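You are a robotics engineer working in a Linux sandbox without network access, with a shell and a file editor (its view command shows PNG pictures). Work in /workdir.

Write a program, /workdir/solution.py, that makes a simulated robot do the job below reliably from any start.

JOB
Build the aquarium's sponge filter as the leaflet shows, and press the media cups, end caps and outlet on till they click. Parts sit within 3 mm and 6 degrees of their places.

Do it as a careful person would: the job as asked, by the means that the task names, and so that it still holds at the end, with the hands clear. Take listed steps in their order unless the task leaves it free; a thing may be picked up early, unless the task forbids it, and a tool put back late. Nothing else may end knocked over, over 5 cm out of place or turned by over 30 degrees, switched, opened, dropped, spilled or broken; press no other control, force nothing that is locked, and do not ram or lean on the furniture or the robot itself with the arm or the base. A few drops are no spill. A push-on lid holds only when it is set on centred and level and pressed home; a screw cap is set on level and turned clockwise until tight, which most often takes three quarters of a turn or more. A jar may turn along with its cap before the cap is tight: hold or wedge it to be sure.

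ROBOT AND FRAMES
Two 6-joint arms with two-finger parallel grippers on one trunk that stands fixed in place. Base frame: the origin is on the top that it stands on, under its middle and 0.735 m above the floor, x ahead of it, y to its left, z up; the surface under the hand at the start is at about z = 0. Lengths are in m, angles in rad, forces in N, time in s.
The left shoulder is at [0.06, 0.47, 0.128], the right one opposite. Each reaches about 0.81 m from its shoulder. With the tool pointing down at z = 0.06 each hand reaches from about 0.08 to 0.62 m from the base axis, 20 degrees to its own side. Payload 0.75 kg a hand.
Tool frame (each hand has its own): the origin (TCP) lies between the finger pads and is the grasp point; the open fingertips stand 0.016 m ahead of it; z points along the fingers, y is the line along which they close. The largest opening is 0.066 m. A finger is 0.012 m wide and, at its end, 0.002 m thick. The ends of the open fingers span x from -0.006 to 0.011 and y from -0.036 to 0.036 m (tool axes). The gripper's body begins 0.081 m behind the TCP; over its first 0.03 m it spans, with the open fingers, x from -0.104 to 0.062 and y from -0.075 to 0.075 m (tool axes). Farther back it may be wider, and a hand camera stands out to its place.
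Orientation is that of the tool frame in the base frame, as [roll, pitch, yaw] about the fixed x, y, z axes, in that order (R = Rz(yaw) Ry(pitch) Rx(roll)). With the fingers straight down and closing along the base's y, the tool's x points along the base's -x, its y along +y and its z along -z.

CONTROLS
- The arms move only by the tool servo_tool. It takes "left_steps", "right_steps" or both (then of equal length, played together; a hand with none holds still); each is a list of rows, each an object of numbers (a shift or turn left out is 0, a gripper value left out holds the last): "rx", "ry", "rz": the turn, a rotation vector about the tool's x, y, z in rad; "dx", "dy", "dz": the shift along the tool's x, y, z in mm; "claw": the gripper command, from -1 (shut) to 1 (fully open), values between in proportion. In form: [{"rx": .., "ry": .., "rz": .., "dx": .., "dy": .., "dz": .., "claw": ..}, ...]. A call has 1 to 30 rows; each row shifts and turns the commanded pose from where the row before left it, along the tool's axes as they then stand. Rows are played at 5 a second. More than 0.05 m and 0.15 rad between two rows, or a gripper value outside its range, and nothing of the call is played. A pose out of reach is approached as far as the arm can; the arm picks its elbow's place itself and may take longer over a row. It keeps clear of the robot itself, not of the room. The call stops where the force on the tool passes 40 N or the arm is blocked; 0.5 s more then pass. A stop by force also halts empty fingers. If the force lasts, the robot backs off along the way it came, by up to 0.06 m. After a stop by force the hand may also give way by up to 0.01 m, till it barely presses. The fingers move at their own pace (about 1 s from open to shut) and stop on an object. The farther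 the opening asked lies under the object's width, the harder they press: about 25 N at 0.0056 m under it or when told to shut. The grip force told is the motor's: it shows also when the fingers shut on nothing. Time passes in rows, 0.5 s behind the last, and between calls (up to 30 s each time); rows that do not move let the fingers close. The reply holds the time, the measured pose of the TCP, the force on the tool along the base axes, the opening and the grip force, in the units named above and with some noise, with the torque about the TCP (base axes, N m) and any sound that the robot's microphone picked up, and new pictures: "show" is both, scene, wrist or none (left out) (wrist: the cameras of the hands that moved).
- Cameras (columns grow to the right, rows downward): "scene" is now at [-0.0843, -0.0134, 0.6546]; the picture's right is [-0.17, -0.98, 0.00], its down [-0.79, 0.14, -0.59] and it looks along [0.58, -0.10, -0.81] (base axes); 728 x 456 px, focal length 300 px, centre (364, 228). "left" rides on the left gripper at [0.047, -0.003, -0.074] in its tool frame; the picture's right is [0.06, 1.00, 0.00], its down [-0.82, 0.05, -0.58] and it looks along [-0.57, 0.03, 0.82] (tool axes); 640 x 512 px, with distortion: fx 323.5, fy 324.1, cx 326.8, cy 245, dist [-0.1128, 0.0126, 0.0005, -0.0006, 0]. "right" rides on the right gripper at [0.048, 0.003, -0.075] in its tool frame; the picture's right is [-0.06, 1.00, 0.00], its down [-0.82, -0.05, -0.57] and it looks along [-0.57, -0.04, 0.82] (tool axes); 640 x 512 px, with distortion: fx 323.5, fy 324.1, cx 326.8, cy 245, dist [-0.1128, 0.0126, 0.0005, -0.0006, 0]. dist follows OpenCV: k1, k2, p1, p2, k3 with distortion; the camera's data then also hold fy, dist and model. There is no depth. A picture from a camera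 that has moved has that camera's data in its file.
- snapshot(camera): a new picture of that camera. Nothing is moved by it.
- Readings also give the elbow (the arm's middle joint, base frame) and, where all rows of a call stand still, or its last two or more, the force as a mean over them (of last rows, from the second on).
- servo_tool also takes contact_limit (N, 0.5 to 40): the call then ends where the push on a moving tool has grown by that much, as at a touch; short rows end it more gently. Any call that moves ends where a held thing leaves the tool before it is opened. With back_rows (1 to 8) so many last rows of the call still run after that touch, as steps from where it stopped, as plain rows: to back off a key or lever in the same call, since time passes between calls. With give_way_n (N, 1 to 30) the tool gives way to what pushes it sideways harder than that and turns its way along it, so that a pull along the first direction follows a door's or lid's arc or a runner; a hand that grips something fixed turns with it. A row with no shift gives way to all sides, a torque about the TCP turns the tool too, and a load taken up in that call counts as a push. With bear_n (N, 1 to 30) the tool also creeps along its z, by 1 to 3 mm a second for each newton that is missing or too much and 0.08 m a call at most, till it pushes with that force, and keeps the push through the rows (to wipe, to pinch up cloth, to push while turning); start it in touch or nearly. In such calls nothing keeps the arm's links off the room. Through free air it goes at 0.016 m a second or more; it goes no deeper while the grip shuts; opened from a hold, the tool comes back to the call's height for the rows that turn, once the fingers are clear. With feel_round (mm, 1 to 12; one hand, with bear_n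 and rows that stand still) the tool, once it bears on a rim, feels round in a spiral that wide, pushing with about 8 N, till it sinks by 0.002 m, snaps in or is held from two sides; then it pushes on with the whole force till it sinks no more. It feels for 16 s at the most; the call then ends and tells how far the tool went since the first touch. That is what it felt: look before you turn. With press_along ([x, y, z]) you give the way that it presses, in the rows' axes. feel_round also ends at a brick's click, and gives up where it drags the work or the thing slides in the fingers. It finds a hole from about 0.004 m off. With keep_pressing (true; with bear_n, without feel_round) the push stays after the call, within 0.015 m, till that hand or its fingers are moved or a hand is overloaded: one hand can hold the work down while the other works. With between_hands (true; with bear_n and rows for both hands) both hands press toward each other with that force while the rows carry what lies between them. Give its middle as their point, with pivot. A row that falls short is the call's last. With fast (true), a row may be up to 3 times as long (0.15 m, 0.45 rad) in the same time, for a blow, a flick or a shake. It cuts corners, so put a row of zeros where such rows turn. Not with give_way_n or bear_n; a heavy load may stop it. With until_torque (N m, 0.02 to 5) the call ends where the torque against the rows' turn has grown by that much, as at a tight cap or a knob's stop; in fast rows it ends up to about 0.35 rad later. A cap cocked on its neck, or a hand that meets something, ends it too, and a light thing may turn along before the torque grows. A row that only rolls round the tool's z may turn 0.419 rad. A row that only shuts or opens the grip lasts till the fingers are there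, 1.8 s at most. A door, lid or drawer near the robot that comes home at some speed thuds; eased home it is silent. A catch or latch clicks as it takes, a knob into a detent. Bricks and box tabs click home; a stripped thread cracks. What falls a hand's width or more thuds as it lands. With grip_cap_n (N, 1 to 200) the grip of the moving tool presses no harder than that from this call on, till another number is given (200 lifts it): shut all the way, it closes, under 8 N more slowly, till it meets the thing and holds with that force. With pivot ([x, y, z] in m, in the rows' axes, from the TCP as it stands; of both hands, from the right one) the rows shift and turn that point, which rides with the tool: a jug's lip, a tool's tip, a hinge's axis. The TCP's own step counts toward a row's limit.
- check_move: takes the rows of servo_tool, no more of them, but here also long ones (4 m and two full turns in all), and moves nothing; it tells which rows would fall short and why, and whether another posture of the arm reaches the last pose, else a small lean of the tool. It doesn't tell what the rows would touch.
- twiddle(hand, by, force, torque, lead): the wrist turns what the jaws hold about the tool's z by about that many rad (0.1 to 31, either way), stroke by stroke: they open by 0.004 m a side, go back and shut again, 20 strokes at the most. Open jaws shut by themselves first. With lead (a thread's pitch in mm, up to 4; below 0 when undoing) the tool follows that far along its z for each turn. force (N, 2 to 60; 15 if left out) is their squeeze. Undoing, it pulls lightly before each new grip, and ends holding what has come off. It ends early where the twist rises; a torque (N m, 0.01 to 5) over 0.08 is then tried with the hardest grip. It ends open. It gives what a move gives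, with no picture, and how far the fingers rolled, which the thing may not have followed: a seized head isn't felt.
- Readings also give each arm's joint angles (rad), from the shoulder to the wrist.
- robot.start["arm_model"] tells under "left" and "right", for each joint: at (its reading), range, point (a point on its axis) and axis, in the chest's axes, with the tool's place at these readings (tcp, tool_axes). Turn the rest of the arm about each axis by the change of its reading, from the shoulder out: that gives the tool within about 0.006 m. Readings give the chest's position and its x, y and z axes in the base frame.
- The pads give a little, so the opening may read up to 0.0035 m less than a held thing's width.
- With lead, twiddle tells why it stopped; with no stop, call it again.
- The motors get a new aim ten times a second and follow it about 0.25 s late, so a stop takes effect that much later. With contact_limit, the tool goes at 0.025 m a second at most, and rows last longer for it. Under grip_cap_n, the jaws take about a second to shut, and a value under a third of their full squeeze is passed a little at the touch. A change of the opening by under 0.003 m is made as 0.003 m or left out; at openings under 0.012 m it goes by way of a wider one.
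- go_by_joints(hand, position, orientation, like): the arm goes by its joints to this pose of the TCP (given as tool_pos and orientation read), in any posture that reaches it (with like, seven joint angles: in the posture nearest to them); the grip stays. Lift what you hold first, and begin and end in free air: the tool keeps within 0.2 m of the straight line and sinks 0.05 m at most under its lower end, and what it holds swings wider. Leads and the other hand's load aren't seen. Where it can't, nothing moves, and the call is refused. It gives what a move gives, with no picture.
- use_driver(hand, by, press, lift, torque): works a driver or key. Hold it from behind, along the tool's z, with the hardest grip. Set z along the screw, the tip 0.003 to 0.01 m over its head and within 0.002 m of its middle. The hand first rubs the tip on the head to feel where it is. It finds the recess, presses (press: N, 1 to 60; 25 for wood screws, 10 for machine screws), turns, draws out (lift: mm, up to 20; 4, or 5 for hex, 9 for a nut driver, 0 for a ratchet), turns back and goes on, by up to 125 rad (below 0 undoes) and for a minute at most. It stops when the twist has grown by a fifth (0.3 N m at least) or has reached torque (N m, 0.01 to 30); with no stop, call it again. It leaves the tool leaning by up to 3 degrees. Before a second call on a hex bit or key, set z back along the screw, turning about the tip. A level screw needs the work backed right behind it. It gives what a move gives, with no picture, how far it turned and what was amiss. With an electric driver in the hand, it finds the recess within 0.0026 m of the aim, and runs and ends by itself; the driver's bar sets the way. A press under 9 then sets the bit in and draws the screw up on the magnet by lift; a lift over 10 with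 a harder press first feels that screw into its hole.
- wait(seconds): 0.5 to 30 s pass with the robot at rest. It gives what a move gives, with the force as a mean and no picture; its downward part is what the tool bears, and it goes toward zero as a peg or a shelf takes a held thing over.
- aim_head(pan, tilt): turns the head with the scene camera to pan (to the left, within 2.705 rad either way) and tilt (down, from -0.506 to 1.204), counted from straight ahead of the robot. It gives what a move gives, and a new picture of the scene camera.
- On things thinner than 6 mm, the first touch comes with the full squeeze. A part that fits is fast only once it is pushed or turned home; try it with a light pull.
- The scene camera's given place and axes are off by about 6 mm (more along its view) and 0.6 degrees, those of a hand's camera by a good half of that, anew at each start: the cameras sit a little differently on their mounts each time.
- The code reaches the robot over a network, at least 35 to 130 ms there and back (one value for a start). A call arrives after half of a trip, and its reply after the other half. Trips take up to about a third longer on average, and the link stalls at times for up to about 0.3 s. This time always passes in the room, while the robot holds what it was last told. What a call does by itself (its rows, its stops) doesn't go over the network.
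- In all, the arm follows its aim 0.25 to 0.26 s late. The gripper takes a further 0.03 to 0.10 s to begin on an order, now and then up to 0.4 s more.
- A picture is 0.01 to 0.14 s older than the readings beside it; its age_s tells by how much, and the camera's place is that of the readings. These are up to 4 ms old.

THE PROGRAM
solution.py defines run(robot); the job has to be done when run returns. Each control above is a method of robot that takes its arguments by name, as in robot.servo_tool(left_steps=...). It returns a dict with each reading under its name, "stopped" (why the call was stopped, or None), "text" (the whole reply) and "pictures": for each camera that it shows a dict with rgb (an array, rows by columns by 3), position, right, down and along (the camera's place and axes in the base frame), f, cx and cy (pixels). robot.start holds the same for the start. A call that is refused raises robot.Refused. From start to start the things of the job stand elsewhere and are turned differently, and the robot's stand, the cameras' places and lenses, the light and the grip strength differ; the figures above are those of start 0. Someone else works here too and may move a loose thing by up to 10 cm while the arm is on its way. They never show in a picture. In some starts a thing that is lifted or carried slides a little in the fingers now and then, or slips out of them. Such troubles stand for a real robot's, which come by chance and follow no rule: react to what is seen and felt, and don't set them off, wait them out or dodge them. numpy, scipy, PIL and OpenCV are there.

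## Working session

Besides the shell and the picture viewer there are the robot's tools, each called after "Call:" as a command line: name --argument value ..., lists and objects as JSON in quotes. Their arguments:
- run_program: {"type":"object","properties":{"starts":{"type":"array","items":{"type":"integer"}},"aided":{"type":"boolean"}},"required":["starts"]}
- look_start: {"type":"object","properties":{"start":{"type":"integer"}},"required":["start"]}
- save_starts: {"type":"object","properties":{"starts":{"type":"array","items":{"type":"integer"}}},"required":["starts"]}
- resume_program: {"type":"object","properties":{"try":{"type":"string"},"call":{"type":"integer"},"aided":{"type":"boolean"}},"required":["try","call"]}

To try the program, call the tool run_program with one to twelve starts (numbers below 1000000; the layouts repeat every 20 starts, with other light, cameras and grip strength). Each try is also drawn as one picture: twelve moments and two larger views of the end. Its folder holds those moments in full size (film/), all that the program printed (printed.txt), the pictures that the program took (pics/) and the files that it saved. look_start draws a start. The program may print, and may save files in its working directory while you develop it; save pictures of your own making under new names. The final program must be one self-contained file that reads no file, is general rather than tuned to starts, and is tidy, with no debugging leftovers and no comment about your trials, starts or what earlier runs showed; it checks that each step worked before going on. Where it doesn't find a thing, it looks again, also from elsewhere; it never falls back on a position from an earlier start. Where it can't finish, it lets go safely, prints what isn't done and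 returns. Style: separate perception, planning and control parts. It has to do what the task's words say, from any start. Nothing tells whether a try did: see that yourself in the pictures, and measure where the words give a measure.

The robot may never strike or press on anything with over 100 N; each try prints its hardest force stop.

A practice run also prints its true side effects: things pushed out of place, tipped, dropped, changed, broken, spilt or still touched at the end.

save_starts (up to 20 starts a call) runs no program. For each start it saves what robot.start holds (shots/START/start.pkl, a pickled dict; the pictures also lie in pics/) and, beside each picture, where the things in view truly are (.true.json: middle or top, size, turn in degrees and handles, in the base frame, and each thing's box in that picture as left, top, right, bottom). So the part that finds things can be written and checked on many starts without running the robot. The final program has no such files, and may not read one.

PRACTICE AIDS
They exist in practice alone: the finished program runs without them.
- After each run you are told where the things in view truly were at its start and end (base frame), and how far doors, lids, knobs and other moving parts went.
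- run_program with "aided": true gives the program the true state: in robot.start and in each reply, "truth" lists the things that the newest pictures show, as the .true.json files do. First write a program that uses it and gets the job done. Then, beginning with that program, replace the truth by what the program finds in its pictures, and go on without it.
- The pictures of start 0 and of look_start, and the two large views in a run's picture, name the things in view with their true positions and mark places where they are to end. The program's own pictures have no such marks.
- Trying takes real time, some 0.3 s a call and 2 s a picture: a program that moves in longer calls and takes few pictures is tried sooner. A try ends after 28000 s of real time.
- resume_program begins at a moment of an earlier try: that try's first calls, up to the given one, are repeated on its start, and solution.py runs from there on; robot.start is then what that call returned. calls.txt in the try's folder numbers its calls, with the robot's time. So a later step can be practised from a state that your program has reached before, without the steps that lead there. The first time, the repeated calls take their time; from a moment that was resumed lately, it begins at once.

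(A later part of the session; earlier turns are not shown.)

Call:
run_program --starts '[21,22,24,26,28,29]' --aided true

```text
start 21: the program crashed; ended at 0 s after 0 calls; force stops 0; side effects: none; picture: runs/017_start21/film.png
truly, at the start (base frame, m): strainer middle [0.494, -0.144, 0.052], turned -117.0 degrees; filter sponge middle [0.422, 0.326, 0.039], turned -179.0 degrees; strainer middle [0.412, -0.146, 0.052], turned -29.0 degrees; filter sponge middle [0.341, -0.263, 0.039], turned -90.0 degrees; lift tube middle [0.469, 0.055, 0.089], turned -90.0 degrees; media cup middle [0.345, 0.153, 0.032], turned 41.0 degrees; end cap middle [0.372, 0.27, 0.018], turned -11.0 degrees; media cup middle [0.286, -0.163, 0.032], turned 108.0 degrees; end cap middle [0.437, -0.353, 0.018], turned 145.0 degrees; outlet middle [0.415, -0.1, 0.021], turned -3.0 degrees; weighted filter foot middle [0.339, -0.015, 0.026], turned -90.0 degrees; work board middle [0.362, -0.015, 0.012], turned -90.0 degrees; leaflet middle [0.658, 0.015, 0.133], turned -93.0 degrees
truly, at the end (base frame, m): strainer middle [0.494, -0.144, 0.052], turned -117.0 degrees; filter sponge middle [0.422, 0.326, 0.039], turned -179.0 degrees; strainer middle [0.412, -0.146, 0.052], turned -29.0 degrees; filter sponge middle [0.341, -0.263, 0.039], turned -90.0 degrees; lift tube middle [0.469, 0.055, 0.089], turned -90.0 degrees; media cup middle [0.345, 0.153, 0.032], turned 41.0 degrees; end cap middle [0.372, 0.27, 0.018], turned -11.0 degrees; media cup middle [0.286, -0.163, 0.032], turned 108.0 degrees; end cap middle [0.437, -0.353, 0.018], turned 145.0 degrees; outlet middle [0.415, -0.1, 0.021], turned -3.0 degrees; weighted filter foot middle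 [0.339, -0.015, 0.026], turned -90.0 degrees; work board middle [0.362, -0.015, 0.012], turned -90.0 degrees; leaflet middle [0.658, 0.015, 0.133], turned -93.0 degrees
Traceback (most recent call last):
  File "solution.py", line 2134, in run
    try: j.run()
         ~~~~~^^
  File "solution.py", line 2013, in run
    self.survey()
    ~~~~~~~~~~~^^
  File "solution.py", line 1765, in survey
    world.review(pictures["scene"])
    ~~~~~~~~~~~~^^^^^^^^^^^^^^^^^^^
  File "solution.py", line 1232, in review
    seen.add(self._take_in(picture, camera, sighting, inverse(finder.view) @ sighting.frame, body))
             ~~~~~~~~~~~~~^^^^^^^^^^^^^^^^^^^^^^^^^^^^^^^^^^^^^^^^^^^^^^^^^^^^^^^^^^^^^^^^^^^^^^^^
  File "solution.py", line 2094, in g
    if after: after(self, r, *a, **k)
              ~~~~~^^^^^^^^^^^^^^^^^^
  File "solution.py", line 2107, in <lambda>
    wrap(World, '_take_in', after=lambda w, b, p, c, s, *a: say('   found' if STATE['n'] < 13 else '   new', nm(b), (transform(b.pose, b.kind.centre) / MM).round(), 't%d' % (tilt_of(b.pose) / DEG), '%.2f/%.2f' % (s.share, s.quality), 'ON SEAT' if b.step else '', true_line([b.kind])))
                                                            ~~~^^^^^^^^^^^^^^^^^^^^^^^^^^^^^^^^^^^^^^^^^^^^^^^^^^^^^^^^^^^^^^^^^^^^^^^^^^^^^^^^^^^^^^^^^^^^^^^^^^^^^^^^^^^^^^^^^^^^^^^^^^^^^^^^^^^^^^^^^^^^^^^^^^^^^^^^^^^^^^^^^^^^^^^^^^^^^^^^^^^^^^^^^^^^^^^^^^^^^^^^^^^^^^^^^^^^^^^^^^^^
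  File "solution.py", line 2038, in say
    with open('say.txt', 'a') as f: print('[%d]' % STATE['n'], *a, file=f)
                                    ~~~~~^^^^^^^^^^^^^^^^^^^^^^^^^^^^^^^^^
TypeError: install.<locals>.<lambda>() got an unexpected keyword argument 'file'

During handling of the above exception, another exception occurred:

Traceback (most recent call last):
  File "solution.py", line 2136, in run
    except Exception: say(traceback.format_exc()); print(traceback.format_exc()[-70:])
                      ~~~^^^^^^^^^^^^^^^^^^^^^^^^
  File "solution.py", line 2038, in say
    with open('say.txt', 'a') as f: print('[%d]' % STATE['n'], *a, file=f)
                                    ~~~~~^^^^^^^^^^^^^^^^^^^^^^^^^^^^^^^^^
TypeError: install.<locals>.<lambda>() got an unexpected keyword argument 'file'

start 22: the program crashed; ended at 0 s after 0 calls; force stops 0; side effects: none; picture: runs/017_start22/film.png
truly, at the start (base frame, m): strainer middle [0.484, 0.12, 0.052], turned -166.0 degrees; filter sponge middle [0.36, 0.354, 0.039], turned -90.0 degrees; strainer middle [0.419, -0.113, 0.035], turned -39.0 degrees; filter sponge middle [0.398, -0.252, 0.039], turned -109.0 degrees; lift tube middle [0.469, 0.055, 0.089], turned -90.0 degrees; media cup middle [0.486, 0.19, 0.032], turned 39.0 degrees; end cap middle [0.323, 0.28, 0.018], turned -18.0 degrees; media cup middle [0.278, -0.239, 0.032], turned -164.0 degrees; end cap middle [0.461, -0.328, 0.018], turned 75.0 degrees; outlet middle [0.414, -0.082, 0.021], turned 94.0 degrees; weighted filter foot middle [0.34, -0.015, 0.026], turned -90.0 degrees; work board middle [0.362, -0.015, 0.012], turned -90.0 degrees; leaflet middle [0.654, 0.049, 0.133], turned -89.0 degrees
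truly, at the end (base frame, m): strainer middle [0.484, 0.12, 0.052], turned -166.0 degrees; filter sponge middle [0.36, 0.354, 0.039], turned -90.0 degrees; strainer middle [0.419, -0.113, 0.035], turned -39.0 degrees; filter sponge middle [0.398, -0.252, 0.039], turned -109.0 degrees; lift tube middle [0.469, 0.055, 0.089], turned -90.0 degrees; media cup middle [0.486, 0.19, 0.032], turned 39.0 degrees; end cap middle [0.323, 0.28, 0.018], turned -18.0 degrees; media cup middle [0.278, -0.239, 0.032], turned -164.0 degrees; end cap middle [0.461, -0.328, 0.018], turned 75.0 degrees; outlet middle [0.414, -0.082, 0.021], turned 94.0 degrees; weighted filter foot middle [0.34, -0.015, 0.026], turned -90.0 degrees; work board middle [0.362, -0.015, 0.012], turned -90.0 degrees; leaflet middle [0.654, 0.049, 0.133], turned -89.0 degrees
Traceback (most recent call last):
  File "solution.py", line 2134, in run
    try: j.run()
         ~~~~~^^
  File "solution.py", line 2013, in run
    self.survey()
    ~~~~~~~~~~~^^
  File "solution.py", line 1765, in survey
    world.review(pictures["scene"])
    ~~~~~~~~~~~~^^^^^^^^^^^^^^^^^^^
  File "solution.py", line 1232, in review
    seen.add(self._take_in(picture, camera, sighting, inverse(finder.view) @ sighting.frame, body))
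             ~~~~~~~~~~~~~^^^^^^^^^^^^^^^^^^^^^^^^^^^^^^^^^^^^^^^^^^^^^^^^^^^^^^^^^^^^^^^^^^^^^^^^
  File "solution.py", line 2094, in g
    if after: after(self, r, *a, **k)
              ~~~~~^^^^^^^^^^^^^^^^^^
  File "solution.py", line 2107, in <lambda>
    wrap(World, '_take_in', after=lambda w, b, p, c, s, *a: say('   found' if STATE['n'] < 13 else '   new', nm(b), (transform(b.pose, b.kind.centre) / MM).round(), 't%d' % (tilt_of(b.pose) / DEG), '%.2f/%.2f' % (s.share, s.quality), 'ON SEAT' if b.step else '', true_line([b.kind])))
                                                            ~~~^^^^^^^^^^^^^^^^^^^^^^^^^^^^^^^^^^^^^^^^^^^^^^^^^^^^^^^^^^^^^^^^^^^^^^^^^^^^^^^^^^^^^^^^^^^^^^^^^^^^^^^^^^^^^^^^^^^^^^^^^^^^^^^^^^^^^^^^^^^^^^^^^^^^^^^^^^^^^^^^^^^^^^^^^^^^^^^^^^^^^^^^^^^^^^^^^^^^^^^^^^^^^^^^^^^^^^^^^^^^
  File "solution.py", line 2038, in say
    with open('say.txt', 'a') as f: print('[%d]' % STATE['n'], *a, file=f)
                                    ~~~~~^^^^^^^^^^^^^^^^^^^^^^^^^^^^^^^^^
TypeError: install.<locals>.<lambda>() got an unexpected keyword argument 'file'

During handling of the above exception, another exception occurred:

Traceback (most recent call last):
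  File "solution.py", line 2136, in run
    except Exception: say(traceback.format_exc()); print(traceback.format_exc()[-70:])
                      ~~~^^^^^^^^^^^^^^^^^^^^^^^^
  File "solution.py", line 2038, in say
    with open('say.txt', 'a') as f: print('[%d]' % STATE['n'], *a, file=f)
                                    ~~~~~^^^^^^^^^^^^^^^^^^^^^^^^^^^^^^^^^
TypeError: install.<locals>.<lambda>() got an unexpected keyword argument 'file'

start 24: the program crashed; ended at 0 s after 0 calls; force stops 0; side effects: none; picture: runs/017_start24/film.png
truly, at the start (base frame, m): strainer middle [0.341, 0.175, 0.052], turned 12.0 degrees; filter sponge middle [0.445, 0.255, 0.039], turned -70.0 degrees; strainer middle [0.288, -0.217, 0.052], turned -66.0 degrees; filter sponge middle [0.447, -0.363, 0.039], turned 39.0 degrees; lift tube middle [0.47, 0.055, 0.089], turned -90.0 degrees; media cup middle [0.487, 0.116, 0.032], turned 84.0 degrees; end cap middle [0.288, 0.325, 0.018], turned -165.0 degrees; media cup middle [0.49, -0.123, 0.032], turned 73.0 degrees; end cap middle [0.516, -0.195, 0.018], turned 166.0 degrees; outlet middle [0.415, -0.078, 0.021], turned 72.0 degrees; weighted filter foot middle [0.34, -0.015, 0.026], turned -90.0 degrees; work board middle [0.362, -0.015, 0.012], turned -90.0 degrees; leaflet middle [0.664, -0.027, 0.133], turned -90.0 degrees
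truly, at the end (base frame, m): strainer middle [0.341, 0.175, 0.052], turned 12.0 degrees; filter sponge middle [0.445, 0.255, 0.039], turned -70.0 degrees; strainer middle [0.288, -0.217, 0.052], turned -66.0 degrees; filter sponge middle [0.447, -0.363, 0.039], turned 39.0 degrees; lift tube middle [0.47, 0.055, 0.089], turned -90.0 degrees; media cup middle [0.487, 0.116, 0.032], turned 84.0 degrees; end cap middle [0.288, 0.325, 0.018], turned -165.0 degrees; media cup middle [0.49, -0.123, 0.032], turned 73.0 degrees; end cap middle [0.516, -0.195, 0.018], turned 166.0 degrees; outlet middle [0.415, -0.078, 0.021], turned 72.0 degrees; weighted filter foot middle [0.34, -0.015, 0.026], turned -90.0 degrees; work board middle [0.362, -0.015, 0.012], turned -90.0 degrees; leaflet middle [0.664, -0.027, 0.133], turned -90.0 degrees
Traceback (most recent call last):
  File "solution.py", line 2134, in run
    try: j.run()
         ~~~~~^^
  File "solution.py", line 2013, in run
    self.survey()
    ~~~~~~~~~~~^^
  File "solution.py", line 1765, in survey
    world.review(pictures["scene"])
    ~~~~~~~~~~~~^^^^^^^^^^^^^^^^^^^
  File "solution.py", line 1232, in review
    seen.add(self._take_in(picture, camera, sighting, inverse(finder.view) @ sighting.frame, body))
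             ~~~~~~~~~~~~~^^^^^^^^^^^^^^^^^^^^^^^^^^^^^^^^^^^^^^^^^^^^^^^^^^^^^^^^^^^^^^^^^^^^^^^^
  File "solution.py", line 2094, in g
    if after: after(self, r, *a, **k)
              ~~~~~^^^^^^^^^^^^^^^^^^
  File "solution.py", line 2107, in <lambda>
    wrap(World, '_take_in', after=lambda w, b, p, c, s, *a: say('   found' if STATE['n'] < 13 else '   new', nm(b), (transform(b.pose, b.kind.centre) / MM).round(), 't%d' % (tilt_of(b.pose) / DEG), '%.2f/%.2f' % (s.share, s.quality), 'ON SEAT' if b.step else '', true_line([b.kind])))
                                                            ~~~^^^^^^^^^^^^^^^^^^^^^^^^^^^^^^^^^^^^^^^^^^^^^^^^^^^^^^^^^^^^^^^^^^^^^^^^^^^^^^^^^^^^^^^^^^^^^^^^^^^^^^^^^^^^^^^^^^^^^^^^^^^^^^^^^^^^^^^^^^^^^^^^^^^^^^^^^^^^^^^^^^^^^^^^^^^^^^^^^^^^^^^^^^^^^^^^^^^^^^^^^^^^^^^^^^^^^^^^^^^^
  File "solution.py", line 2038, in say
    with open('say.txt', 'a') as f: print('[%d]' % STATE['n'], *a, file=f)
                                    ~~~~~^^^^^^^^^^^^^^^^^^^^^^^^^^^^^^^^^
TypeError: install.<locals>.<lambda>() got an unexpected keyword argument 'file'

During handling of the above exception, another exception occurred:

Traceback (most recent call last):
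  File "solution.py", line 2136, in run
    except Exception: say(traceback.format_exc()); print(traceback.format_exc()[-70:])
                      ~~~^^^^^^^^^^^^^^^^^^^^^^^^
  File "solution.py", line 2038, in say
    with open('say.txt', 'a') as f: print('[%d]' % STATE['n'], *a, file=f)
                                    ~~~~~^^^^^^^^^^^^^^^^^^^^^^^^^^^^^^^^^
TypeError: install.<locals>.<lambda>() got an unexpected keyword argument 'file'

start 26: the program crashed; ended at 0 s after 0 calls; force stops 0; side effects: none; picture: runs/017_start26/film.png
truly, at the start (base frame, m): strainer middle [0.505, 0.16, 0.052], turned 109.0 degrees; filter sponge middle [0.448, 0.25, 0.039], turned -56.0 degrees; strainer middle [0.417, -0.039, 0.052], turned 65.0 degrees; filter sponge middle [0.354, -0.294, 0.039], turned 29.0 degrees; lift tube middle [0.469, 0.055, 0.089], turned -90.0 degrees; media cup middle [0.279, 0.16, 0.032], turned -90.0 degrees; end cap middle [0.445, 0.325, 0.018], turned 104.0 degrees; media cup middle [0.313, -0.176, 0.032], turned 142.0 degrees; end cap middle [0.514, -0.097, 0.018], turned -18.0 degrees; outlet middle [0.503, -0.039, 0.021], turned -56.0 degrees; weighted filter foot middle [0.34, -0.015, 0.026], turned -90.0 degrees; work board middle [0.362, -0.015, 0.012], turned -90.0 degrees; leaflet middle [0.655, 0.018, 0.133], turned -89.0 degrees
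truly, at the end (base frame, m): strainer middle [0.505, 0.16, 0.052], turned 109.0 degrees; filter sponge middle [0.448, 0.25, 0.039], turned -56.0 degrees; strainer middle [0.417, -0.039, 0.052], turned 65.0 degrees; filter sponge middle [0.354, -0.294, 0.039], turned 29.0 degrees; lift tube middle [0.469, 0.055, 0.089], turned -90.0 degrees; media cup middle [0.279, 0.16, 0.032], turned -90.0 degrees; end cap middle [0.445, 0.325, 0.018], turned 104.0 degrees; media cup middle [0.313, -0.176, 0.032], turned 142.0 degrees; end cap middle [0.514, -0.097, 0.018], turned -18.0 degrees; outlet middle [0.503, -0.039, 0.021], turned -56.0 degrees; weighted filter foot middle [0.34, -0.015, 0.026], turned -90.0 degrees; work board middle [0.362, -0.015, 0.012], turned -90.0 degrees; leaflet middle [0.655, 0.018, 0.133], turned -89.0 degrees
Traceback (most recent call last):
  File "solution.py", line 2134, in run
    try: j.run()
         ~~~~~^^
  File "solution.py", line 2013, in run
    self.survey()
    ~~~~~~~~~~~^^
  File "solution.py", line 1765, in survey
    world.review(pictures["scene"])
    ~~~~~~~~~~~~^^^^^^^^^^^^^^^^^^^
  File "solution.py", line 1232, in review
    seen.add(self._take_in(picture, camera, sighting, inverse(finder.view) @ sighting.frame, body))
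             ~~~~~~~~~~~~~^^^^^^^^^^^^^^^^^^^^^^^^^^^^^^^^^^^^^^^^^^^^^^^^^^^^^^^^^^^^^^^^^^^^^^^^
  File "solution.py", line 2094, in g
    if after: after(self, r, *a, **k)
              ~~~~~^^^^^^^^^^^^^^^^^^
  File "solution.py", line 2107, in <lambda>
    wrap(World, '_take_in', after=lambda w, b, p, c, s, *a: say('   found' if STATE['n'] < 13 else '   new', nm(b), (transform(b.pose, b.kind.centre) / MM).round(), 't%d' % (tilt_of(b.pose) / DEG), '%.2f/%.2f' % (s.share, s.quality), 'ON SEAT' if b.step else '', true_line([b.kind])))
                                                            ~~~^^^^^^^^^^^^^^^^^^^^^^^^^^^^^^^^^^^^^^^^^^^^^^^^^^^^^^^^^^^^^^^^^^^^^^^^^^^^^^^^^^^^^^^^^^^^^^^^^^^^^^^^^^^^^^^^^^^^^^^^^^^^^^^^^^^^^^^^^^^^^^^^^^^^^^^^^^^^^^^^^^^^^^^^^^^^^^^^^^^^^^^^^^^^^^^^^^^^^^^^^^^^^^^^^^^^^^^^^^^^
  File "solution.py", line 2038, in say
    with open('say.txt', 'a') as f: print('[%d]' % STATE['n'], *a, file=f)
                                    ~~~~~^^^^^^^^^^^^^^^^^^^^^^^^^^^^^^^^^
TypeError: install.<locals>.<lambda>() got an unexpected keyword argument 'file'

During handling of the above exception, another exception occurred:

Traceback (most recent call last):
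  File "solution.py", line 2136, in run
    except Exception: say(traceback.format_exc()); print(traceback.format_exc()[-70:])
                      ~~~^^^^^^^^^^^^^^^^^^^^^^^^
  File "solution.py", line 2038, in say
    with open('say.txt', 'a') as f: print('[%d]' % STATE['n'], *a, file=f)
                                    ~~~~~^^^^^^^^^^^^^^^^^^^^^^^^^^^^^^^^^
TypeError: install.<locals>.<lambda>() got an unexpected keyword argument 'file'

start 28: the program crashed; ended at 0 s after 0 calls; force stops 0; side effects: none; picture: runs/017_start28/film.png
truly, at the start (base frame, m): strainer middle [0.306, 0.201, 0.052], turned -105.0 degrees; filter sponge middle [0.43, 0.285, 0.039], turned 177.0 degrees; strainer middle [0.495, -0.145, 0.052], turned -129.0 degrees; filter sponge middle [0.451, -0.276, 0.039], turned 24.0 degrees; lift tube middle [0.469, 0.055, 0.089], turned -90.0 degrees; media cup middle [0.464, 0.175, 0.032], turned 57.0 degrees; end cap middle [0.319, 0.312, 0.018], turned 49.0 degrees; media cup middle [0.352, -0.242, 0.032], turned 69.0 degrees; end cap middle [0.356, -0.371, 0.018], turned 113.0 degrees; outlet middle [0.438, -0.165, 0.021], turned 105.0 degrees; weighted filter foot middle [0.34, -0.015, 0.026], turned -90.0 degrees; work board middle [0.362, -0.015, 0.012], turned -90.0 degrees; leaflet middle [0.662, -0.003, 0.133], turned -89.0 degrees
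truly, at the end (base frame, m): strainer middle [0.306, 0.201, 0.052], turned -105.0 degrees; filter sponge middle [0.43, 0.285, 0.039], turned 177.0 degrees; strainer middle [0.495, -0.145, 0.052], turned -129.0 degrees; filter sponge middle [0.451, -0.276, 0.039], turned 24.0 degrees; lift tube middle [0.469, 0.055, 0.089], turned -90.0 degrees; media cup middle [0.464, 0.175, 0.032], turned 57.0 degrees; end cap middle [0.319, 0.312, 0.018], turned 49.0 degrees; media cup middle [0.352, -0.242, 0.032], turned 69.0 degrees; end cap middle [0.356, -0.371, 0.018], turned 113.0 degrees; outlet middle [0.438, -0.165, 0.021], turned 105.0 degrees; weighted filter foot middle [0.34, -0.015, 0.026], turned -90.0 degrees; work board middle [0.362, -0.015, 0.012], turned -90.0 degrees; leaflet middle [0.662, -0.003, 0.133], turned -89.0 degrees
Traceback (most recent call last):
  File "solution.py", line 2134, in run
    try: j.run()
         ~~~~~^^
  File "solution.py", line 2013, in run
    self.survey()
    ~~~~~~~~~~~^^
  File "solution.py", line 1765, in survey
    world.review(pictures["scene"])
    ~~~~~~~~~~~~^^^^^^^^^^^^^^^^^^^
  File "solution.py", line 1232, in review
    seen.add(self._take_in(picture, camera, sighting, inverse(finder.view) @ sighting.frame, body))
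             ~~~~~~~~~~~~~^^^^^^^^^^^^^^^^^^^^^^^^^^^^^^^^^^^^^^^^^^^^^^^^^^^^^^^^^^^^^^^^^^^^^^^^
  File "solution.py", line 2094, in g
    if after: after(self, r, *a, **k)
              ~~~~~^^^^^^^^^^^^^^^^^^
  File "solution.py", line 2107, in <lambda>
    wrap(World, '_take_in', after=lambda w, b, p, c, s, *a: say('   found' if STATE['n'] < 13 else '   new', nm(b), (transform(b.pose, b.kind.centre) / MM).round(), 't%d' % (tilt_of(b.pose) / DEG), '%.2f/%.2f' % (s.share, s.quality), 'ON SEAT' if b.step else '', true_line([b.kind])))
                                                            ~~~^^^^^^^^^^^^^^^^^^^^^^^^^^^^^^^^^^^^^^^^^^^^^^^^^^^^^^^^^^^^^^^^^^^^^^^^^^^^^^^^^^^^^^^^^^^^^^^^^^^^^^^^^^^^^^^^^^^^^^^^^^^^^^^^^^^^^^^^^^^^^^^^^^^^^^^^^^^^^^^^^^^^^^^^^^^^^^^^^^^^^^^^^^^^^^^^^^^^^^^^^^^^^^^^^^^^^^^^^^^^
  File "solution.py", line 2038, in say
    with open('say.txt', 'a') as f: print('[%d]' % STATE['n'], *a, file=f)
                                    ~~~~~^^^^^^^^^^^^^^^^^^^^^^^^^^^^^^^^^
TypeError: install.<locals>.<lambda>() got an unexpected keyword argument 'file'

During handling of the above exception, another exception occurred:

Traceback (most recent call last):
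  File "solution.py", line 2136, in run
    except Exception: say(traceback.format_exc()); print(traceback.format_exc()[-70:])
                      ~~~^^^^^^^^^^^^^^^^^^^^^^^^
  File "solution.py", line 2038, in say
    with open('say.txt', 'a') as f: print('[%d]' % STATE['n'], *a, file=f)
                                    ~~~~~^^^^^^^^^^^^^^^^^^^^^^^^^^^^^^^^^
TypeError: install.<locals>.<lambda>() got an unexpected keyword argument 'file'

start 29: the program crashed; ended at 0 s after 0 calls; force stops 0; side effects: none; picture: runs/017_start29/film.png
truly, at the start (base frame, m): strainer middle [0.512, 0.086, 0.052], turned -20.0 degrees; filter sponge middle [0.478, 0.248, 0.039], turned -173.0 degrees; strainer middle [0.311, 0.064, 0.02], turned 135.0 degrees; filter sponge middle [0.41, -0.365, 0.039], turned -54.0 degrees; lift tube middle [0.469, 0.005, 0.089], turned -90.0 degrees; media cup middle [0.298, 0.101, 0.032], turned 80.0 degrees; end cap middle [0.335, 0.192, 0.018], turned 93.0 degrees; media cup middle [0.473, -0.235, 0.032], turned -67.0 degrees; end cap middle [0.317, -0.301, 0.018], turned -91.0 degrees; outlet middle [0.425, -0.122, 0.021], turned 98.0 degrees; weighted filter foot middle [0.34, -0.065, 0.026], turned -90.0 degrees; work board middle [0.362, -0.065, 0.012], turned -90.0 degrees; leaflet middle [0.661, -0.078, 0.133], turned -89.0 degrees
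truly, at the end (base frame, m): strainer middle [0.512, 0.086, 0.052], turned -20.0 degrees; filter sponge middle [0.478, 0.248, 0.039], turned -173.0 degrees; strainer middle [0.311, 0.064, 0.02], turned 135.0 degrees; filter sponge middle [0.41, -0.365, 0.039], turned -54.0 degrees; lift tube middle [0.469, 0.005, 0.089], turned -90.0 degrees; media cup middle [0.298, 0.101, 0.032], turned 80.0 degrees; end cap middle [0.335, 0.192, 0.018], turned 93.0 degrees; media cup middle [0.473, -0.235, 0.032], turned -67.0 degrees; end cap middle [0.317, -0.301, 0.018], turned -91.0 degrees; outlet middle [0.425, -0.122, 0.021], turned 98.0 degrees; weighted filter foot middle [0.34, -0.065, 0.026], turned -90.0 degrees; work board middle [0.362, -0.065, 0.012], turned -90.0 degrees; leaflet middle [0.661, -0.078, 0.133], turned -89.0 degrees
Traceback (most recent call last):
  File "solution.py", line 2134, in run
    try: j.run()
         ~~~~~^^
  File "solution.py", line 2013, in run
    self.survey()
    ~~~~~~~~~~~^^
  File "solution.py", line 1765, in survey
    world.review(pictures["scene"])
    ~~~~~~~~~~~~^^^^^^^^^^^^^^^^^^^
  File "solution.py", line 1232, in review
    seen.add(self._take_in(picture, camera, sighting, inverse(finder.view) @ sighting.frame, body))
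             ~~~~~~~~~~~~~^^^^^^^^^^^^^^^^^^^^^^^^^^^^^^^^^^^^^^^^^^^^^^^^^^^^^^^^^^^^^^^^^^^^^^^^
  File "solution.py", line 2094, in g
    if after: after(self, r, *a, **k)
              ~~~~~^^^^^^^^^^^^^^^^^^
  File "solution.py", line 2107, in <lambda>
    wrap(World, '_take_in', after=lambda w, b, p, c, s, *a: say('   found' if STATE['n'] < 13 else '   new', nm(b), (transform(b.pose, b.kind.centre) / MM).round(), 't%d' % (tilt_of(b.pose) / DEG), '%.2f/%.2f' % (s.share, s.quality), 'ON SEAT' if b.step else '', true_line([b.kind])))
                                                            ~~~^^^^^^^^^^^^^^^^^^^^^^^^^^^^^^^^^^^^^^^^^^^^^^^^^^^^^^^^^^^^^^^^^^^^^^^^^^^^^^^^^^^^^^^^^^^^^^^^^^^^^^^^^^^^^^^^^^^^^^^^^^^^^^^^^^^^^^^^^^^^^^^^^^^^^^^^^^^^^^^^^^^^^^^^^^^^^^^^^^^^^^^^^^^^^^^^^^^^^^^^^^^^^^^^^^^^^^^^^^^^
  File "solution.py", line 2038, in say
    with open('say.txt', 'a') as f: print('[%d]' % STATE['n'], *a, file=f)
                                    ~~~~~^^^^^^^^^^^^^^^^^^^^^^^^^^^^^^^^^
TypeError: install.<locals>.<lambda>() got an unexpected keyword argument 'file'

During handling of the above exception, another exception occurred:

Traceback (most recent call last):
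  File "solution.py", line 2136, in run
    except Exception: say(traceback.format_exc()); print(traceback.format_exc()[-70:])
                      ~~~^^^^^^^^^^^^^^^^^^^^^^^^
  File "solution.py", line 2038, in say
    with open('say.txt', 'a') as f: print('[%d]' % STATE['n'], *a, file=f)
                                    ~~~~~^^^^^^^^^^^^^^^^^^^^^^^^^^^^^^^^^
TypeError: install.<locals>.<lambda>() got an unexpected keyword argument 'file'
```

Call:
run_program --starts '[21,22,24,26,28,29]' --aided true

```text
start 21: the program ran to its end; ended at 880 s after 367 calls; force stops 0; side effects: none; picture: runs/018_start21/film.png
truly, at the start (base frame, m): strainer middle [0.494, -0.144, 0.052], turned -117.0 degrees; filter sponge middle [0.422, 0.326, 0.039], turned -179.0 degrees; strainer middle [0.412, -0.146, 0.052], turned -29.0 degrees; filter sponge middle [0.341, -0.263, 0.039], turned -90.0 degrees; lift tube middle [0.469, 0.055, 0.089], turned -90.0 degrees; media cup middle [0.345, 0.153, 0.032], turned 41.0 degrees; end cap middle [0.372, 0.27, 0.018], turned -11.0 degrees; media cup middle [0.286, -0.163, 0.032], turned 108.0 degrees; end cap middle [0.437, -0.353, 0.018], turned 145.0 degrees; outlet middle [0.415, -0.1, 0.021], turned -3.0 degrees; weighted filter foot middle [0.339, -0.015, 0.026], turned -90.0 degrees; work board middle [0.362, -0.015, 0.012], turned -90.0 degrees; leaflet middle [0.658, 0.015, 0.133], turned -93.0 degrees
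truly, at the end (base frame, m): filter sponge middle [0.334, 0.045, 0.113], turned 162.0 degrees; filter sponge middle [0.335, -0.083, 0.113], turned 125.0 degrees; lift tube middle [0.335, -0.02, 0.113], turned -113.0 degrees; media cup middle [0.334, 0.045, 0.056], turned 23.0 degrees; end cap middle [0.335, -0.083, 0.152], turned 113.0 degrees; media cup middle [0.335, -0.083, 0.056], turned 115.0 degrees; end cap middle [0.334, 0.044, 0.152], turned -4.0 degrees; outlet middle [0.328, -0.02, 0.199], turned -87.0 degrees; weighted filter foot middle [0.334, -0.019, 0.026], turned -89.0 degrees; work board middle [0.362, -0.015, 0.012], turned -90.0 degrees
the strainer is not where it was

start 22: the program ran to its end; ended at 1025 s after 419 calls; force stops 0; side effects: none; picture: runs/018_start22/film.png
truly, at the start (base frame, m): strainer middle [0.484, 0.12, 0.052], turned -166.0 degrees; filter sponge middle [0.36, 0.354, 0.039], turned -90.0 degrees; strainer middle [0.419, -0.113, 0.035], turned -39.0 degrees; filter sponge middle [0.398, -0.252, 0.039], turned -109.0 degrees; lift tube middle [0.469, 0.055, 0.089], turned -90.0 degrees; media cup middle [0.486, 0.19, 0.032], turned 39.0 degrees; end cap middle [0.323, 0.28, 0.018], turned -18.0 degrees; media cup middle [0.278, -0.239, 0.032], turned -164.0 degrees; end cap middle [0.461, -0.328, 0.018], turned 75.0 degrees; outlet middle [0.414, -0.082, 0.021], turned 94.0 degrees; weighted filter foot middle [0.34, -0.015, 0.026], turned -90.0 degrees; work board middle [0.362, -0.015, 0.012], turned -90.0 degrees; leaflet middle [0.654, 0.049, 0.133], turned -89.0 degrees
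truly, at the end (base frame, m): filter sponge middle [0.34, 0.05, 0.113], turned 51.0 degrees; filter sponge middle [0.339, -0.078, 0.113], turned 90.0 degrees; lift tube middle [0.339, -0.014, 0.113], turned -9.0 degrees; media cup middle [0.339, 0.05, 0.056], turned 15.0 degrees; end cap middle [0.339, 0.05, 0.152], turned 10.0 degrees; media cup middle [0.339, -0.078, 0.056], turned -135.0 degrees; end cap middle [0.339, -0.078, 0.152], turned -14.0 degrees; outlet middle [0.333, -0.014, 0.199], turned -92.0 degrees; weighted filter foot middle [0.339, -0.014, 0.026], turned -90.0 degrees; work board middle [0.362, -0.015, 0.012], turned -90.0 degrees

start 24: the program ran to its end; ended at 1077 s after 446 calls; force stops 0; side effects: none; picture: runs/018_start24/film.png
truly, at the start (base frame, m): strainer middle [0.341, 0.175, 0.052], turned 12.0 degrees; filter sponge middle [0.445, 0.255, 0.039], turned -70.0 degrees; strainer middle [0.288, -0.217, 0.052], turned -66.0 degrees; filter sponge middle [0.447, -0.363, 0.039], turned 39.0 degrees; lift tube middle [0.47, 0.055, 0.089], turned -90.0 degrees; media cup middle [0.487, 0.116, 0.032], turned 84.0 degrees; end cap middle [0.288, 0.325, 0.018], turned -165.0 degrees; media cup middle [0.49, -0.123, 0.032], turned 73.0 degrees; end cap middle [0.516, -0.195, 0.018], turned 166.0 degrees; outlet middle [0.415, -0.078, 0.021], turned 72.0 degrees; weighted filter foot middle [0.34, -0.015, 0.026], turned -90.0 degrees; work board middle [0.362, -0.015, 0.012], turned -90.0 degrees; leaflet middle [0.664, -0.027, 0.133], turned -90.0 degrees
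truly, at the end (base frame, m): filter sponge middle [0.337, 0.045, 0.113], turned -113.0 degrees; filter sponge middle [0.337, -0.082, 0.113], turned 70.0 degrees; lift tube middle [0.337, -0.019, 0.113], turned -67.0 degrees; media cup middle [0.337, -0.083, 0.056], turned 61.0 degrees; end cap middle [0.337, -0.082, 0.152], turned -24.0 degrees; media cup middle [0.336, 0.045, 0.056], turned 97.0 degrees; end cap middle [0.337, 0.045, 0.152], turned -105.0 degrees; outlet middle [0.331, -0.019, 0.199], turned -92.0 degrees; weighted filter foot middle [0.336, -0.019, 0.026], turned -90.0 degrees; work board middle [0.362, -0.015, 0.012], turned -90.0 degrees
the left arm stopped in row 10 (left hand): the held thing left the to

start 26: the program ran to its end; ended at 859 s after 373 calls; force stops 0; side effects: none; picture: runs/018_start26/film.png
truly, at the start (base frame, m): strainer middle [0.505, 0.16, 0.052], turned 109.0 degrees; filter sponge middle [0.448, 0.25, 0.039], turned -56.0 degrees; strainer middle [0.417, -0.039, 0.052], turned 65.0 degrees; filter sponge middle [0.354, -0.294, 0.039], turned 29.0 degrees; lift tube middle [0.469, 0.055, 0.089], turned -90.0 degrees; media cup middle [0.279, 0.16, 0.032], turned -90.0 degrees; end cap middle [0.445, 0.325, 0.018], turned 104.0 degrees; media cup middle [0.313, -0.176, 0.032], turned 142.0 degrees; end cap middle [0.514, -0.097, 0.018], turned -18.0 degrees; outlet middle [0.503, -0.039, 0.021], turned -56.0 degrees; weighted filter foot middle [0.34, -0.015, 0.026], turned -90.0 degrees; work board middle [0.362, -0.015, 0.012], turned -90.0 degrees; leaflet middle [0.655, 0.018, 0.133], turned -89.0 degrees
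truly, at the end (base frame, m): filter sponge middle [0.338, 0.052, 0.113], turned -87.0 degrees; filter sponge middle [0.339, -0.076, 0.113], turned -106.0 degrees; lift tube middle [0.338, -0.013, 0.113], turned -97.0 degrees; media cup middle [0.338, -0.076, 0.056], turned 42.0 degrees; end cap middle [0.338, 0.052, 0.152], turned 94.0 degrees; media cup middle [0.338, 0.052, 0.056], turned 175.0 degrees; end cap middle [0.338, -0.077, 0.152], turned 64.0 degrees; outlet middle [0.332, -0.013, 0.199], turned -86.0 degrees; weighted filter foot middle [0.338, -0.012, 0.026], turned -90.0 degrees; work board middle [0.362, -0.015, 0.012], turned -90.0 degrees

start 28: the program ran to its end; ended at 933 s after 383 calls; force stops 0; side effects: none; picture: runs/018_start28/film.png
truly, at the start (base frame, m): strainer middle [0.306, 0.201, 0.052], turned -105.0 degrees; filter sponge middle [0.43, 0.285, 0.039], turned 177.0 degrees; strainer middle [0.495, -0.145, 0.052], turned -129.0 degrees; filter sponge middle [0.451, -0.276, 0.039], turned 24.0 degrees; lift tube middle [0.469, 0.055, 0.089], turned -90.0 degrees; media cup middle [0.464, 0.175, 0.032], turned 57.0 degrees; end cap middle [0.319, 0.312, 0.018], turned 49.0 degrees; media cup middle [0.352, -0.242, 0.032], turned 69.0 degrees; end cap middle [0.356, -0.371, 0.018], turned 113.0 degrees; outlet middle [0.438, -0.165, 0.021], turned 105.0 degrees; weighted filter foot middle [0.34, -0.015, 0.026], turned -90.0 degrees; work board middle [0.362, -0.015, 0.012], turned -90.0 degrees; leaflet middle [0.662, -0.003, 0.133], turned -89.0 degrees
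truly, at the end (base frame, m): filter sponge middle [0.338, 0.049, 0.113], turned -24.0 degrees; filter sponge middle [0.338, -0.079, 0.113], turned 44.0 degrees; lift tube middle [0.338, -0.016, 0.113], turned -68.0 degrees; media cup middle [0.338, 0.049, 0.056], turned 38.0 degrees; end cap middle [0.338, 0.049, 0.152], turned -125.0 degrees; media cup middle [0.337, -0.079, 0.056], turned 86.0 degrees; end cap middle [0.337, -0.079, 0.152], turned 168.0 degrees; outlet middle [0.332, -0.016, 0.199], turned -89.0 degrees; weighted filter foot middle [0.338, -0.015, 0.026], turned -91.0 degrees; work board middle [0.362, -0.015, 0.012], turned -90.0 degrees
the media cup is not where it was

start 29: the program ran to its end; ended at 978 s after 403 calls; force stops 0; side effects: none; picture: runs/018_start29/film.png
truly, at the start (base frame, m): strainer middle [0.512, 0.086, 0.052], turned -20.0 degrees; filter sponge middle [0.478, 0.248, 0.039], turned -173.0 degrees; strainer middle [0.311, 0.064, 0.02], turned 135.0 degrees; filter sponge middle [0.41, -0.365, 0.039], turned -54.0 degrees; lift tube middle [0.469, 0.005, 0.089], turned -90.0 degrees; media cup middle [0.298, 0.101, 0.032], turned 80.0 degrees; end cap middle [0.335, 0.192, 0.018], turned 93.0 degrees; media cup middle [0.473, -0.235, 0.032], turned -67.0 degrees; end cap middle [0.317, -0.301, 0.018], turned -91.0 degrees; outlet middle [0.425, -0.122, 0.021], turned 98.0 degrees; weighted filter foot middle [0.34, -0.065, 0.026], turned -90.0 degrees; work board middle [0.362, -0.065, 0.012], turned -90.0 degrees; leaflet middle [0.661, -0.078, 0.133], turned -89.0 degrees
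truly, at the end (base frame, m): filter sponge middle [0.336, -0.004, 0.113], turned 156.0 degrees; filter sponge middle [0.336, -0.131, 0.113], turned -35.0 degrees; lift tube middle [0.336, -0.068, 0.113], turned -90.0 degrees; media cup middle [0.335, -0.003, 0.056], turned 77.0 degrees; end cap middle [0.336, -0.003, 0.152], turned -171.0 degrees; media cup middle [0.336, -0.131, 0.056], turned -56.0 degrees; end cap middle [0.336, -0.131, 0.152], turned -35.0 degrees; outlet middle [0.33, -0.068, 0.199], turned -88.0 degrees; weighted filter foot middle [0.336, -0.067, 0.026], turned -90.0 degrees; work board middle [0.362, -0.065, 0.012], turned -90.0 degrees
```

```bash
cd /workdir; ls; ls dev; wc -l dev/p*.py dev/harness.py; cat dev/build.sh; cat dev/lg.sh
```

```text
__pycache__
dev
pics
runs
shots
solution.py
start0
bak
build.sh
crop.py
ed.py
find1.py
harness.py
lagx.py
leaf.py
lg.sh
mkw.py
mont.py
off.py
old
ov.py
p1_geom.py
p2_solid.py
p3_parts.py
p4_edges.py
p5_belief.py
p6_find.py
p7_world.py
p8_plan.py
p9_control.py
pa_job.py
plan1.py
plan2.py
plan3.py
res.sh
smoke.py
   106 dev/p1_geom.py
   101 dev/p2_solid.py
   136 dev/p3_parts.py
   242 dev/p4_edges.py
   232 dev/p5_belief.py
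   154 dev/p6_find.py
   284 dev/p7_world.py
   326 dev/p8_plan.py
   119 dev/p9_control.py
   330 dev/pa_job.py
    18 dev/plan1.py
    14 dev/plan2.py
    12 dev/plan3.py
   108 dev/harness.py
  2182 total
#!/bin/bash
# build.sh [extra files]: concatenates the pieces into solution.py
cd /workdir/dev; cat p[0-9a-z]_*.py "$@" > ../solution.py; python3 -m py_compile ../solution.py && wc -l ../solution.py
#!/bin/bash
# lg.sh run [from to]: the log, shortened
f=$(ls -d /workdir/runs/$1* | tail -1)/say.txt
awk -v a=${2:-0} -v b=${3:-99999} '/^\[[0-9]+\]/{n=substr($1,2)+0} n>=a&&n<=b' $f | grep -v '\] *found' | grep -v 'see [a-z]* $' | cut -c1-${W:-190}
```

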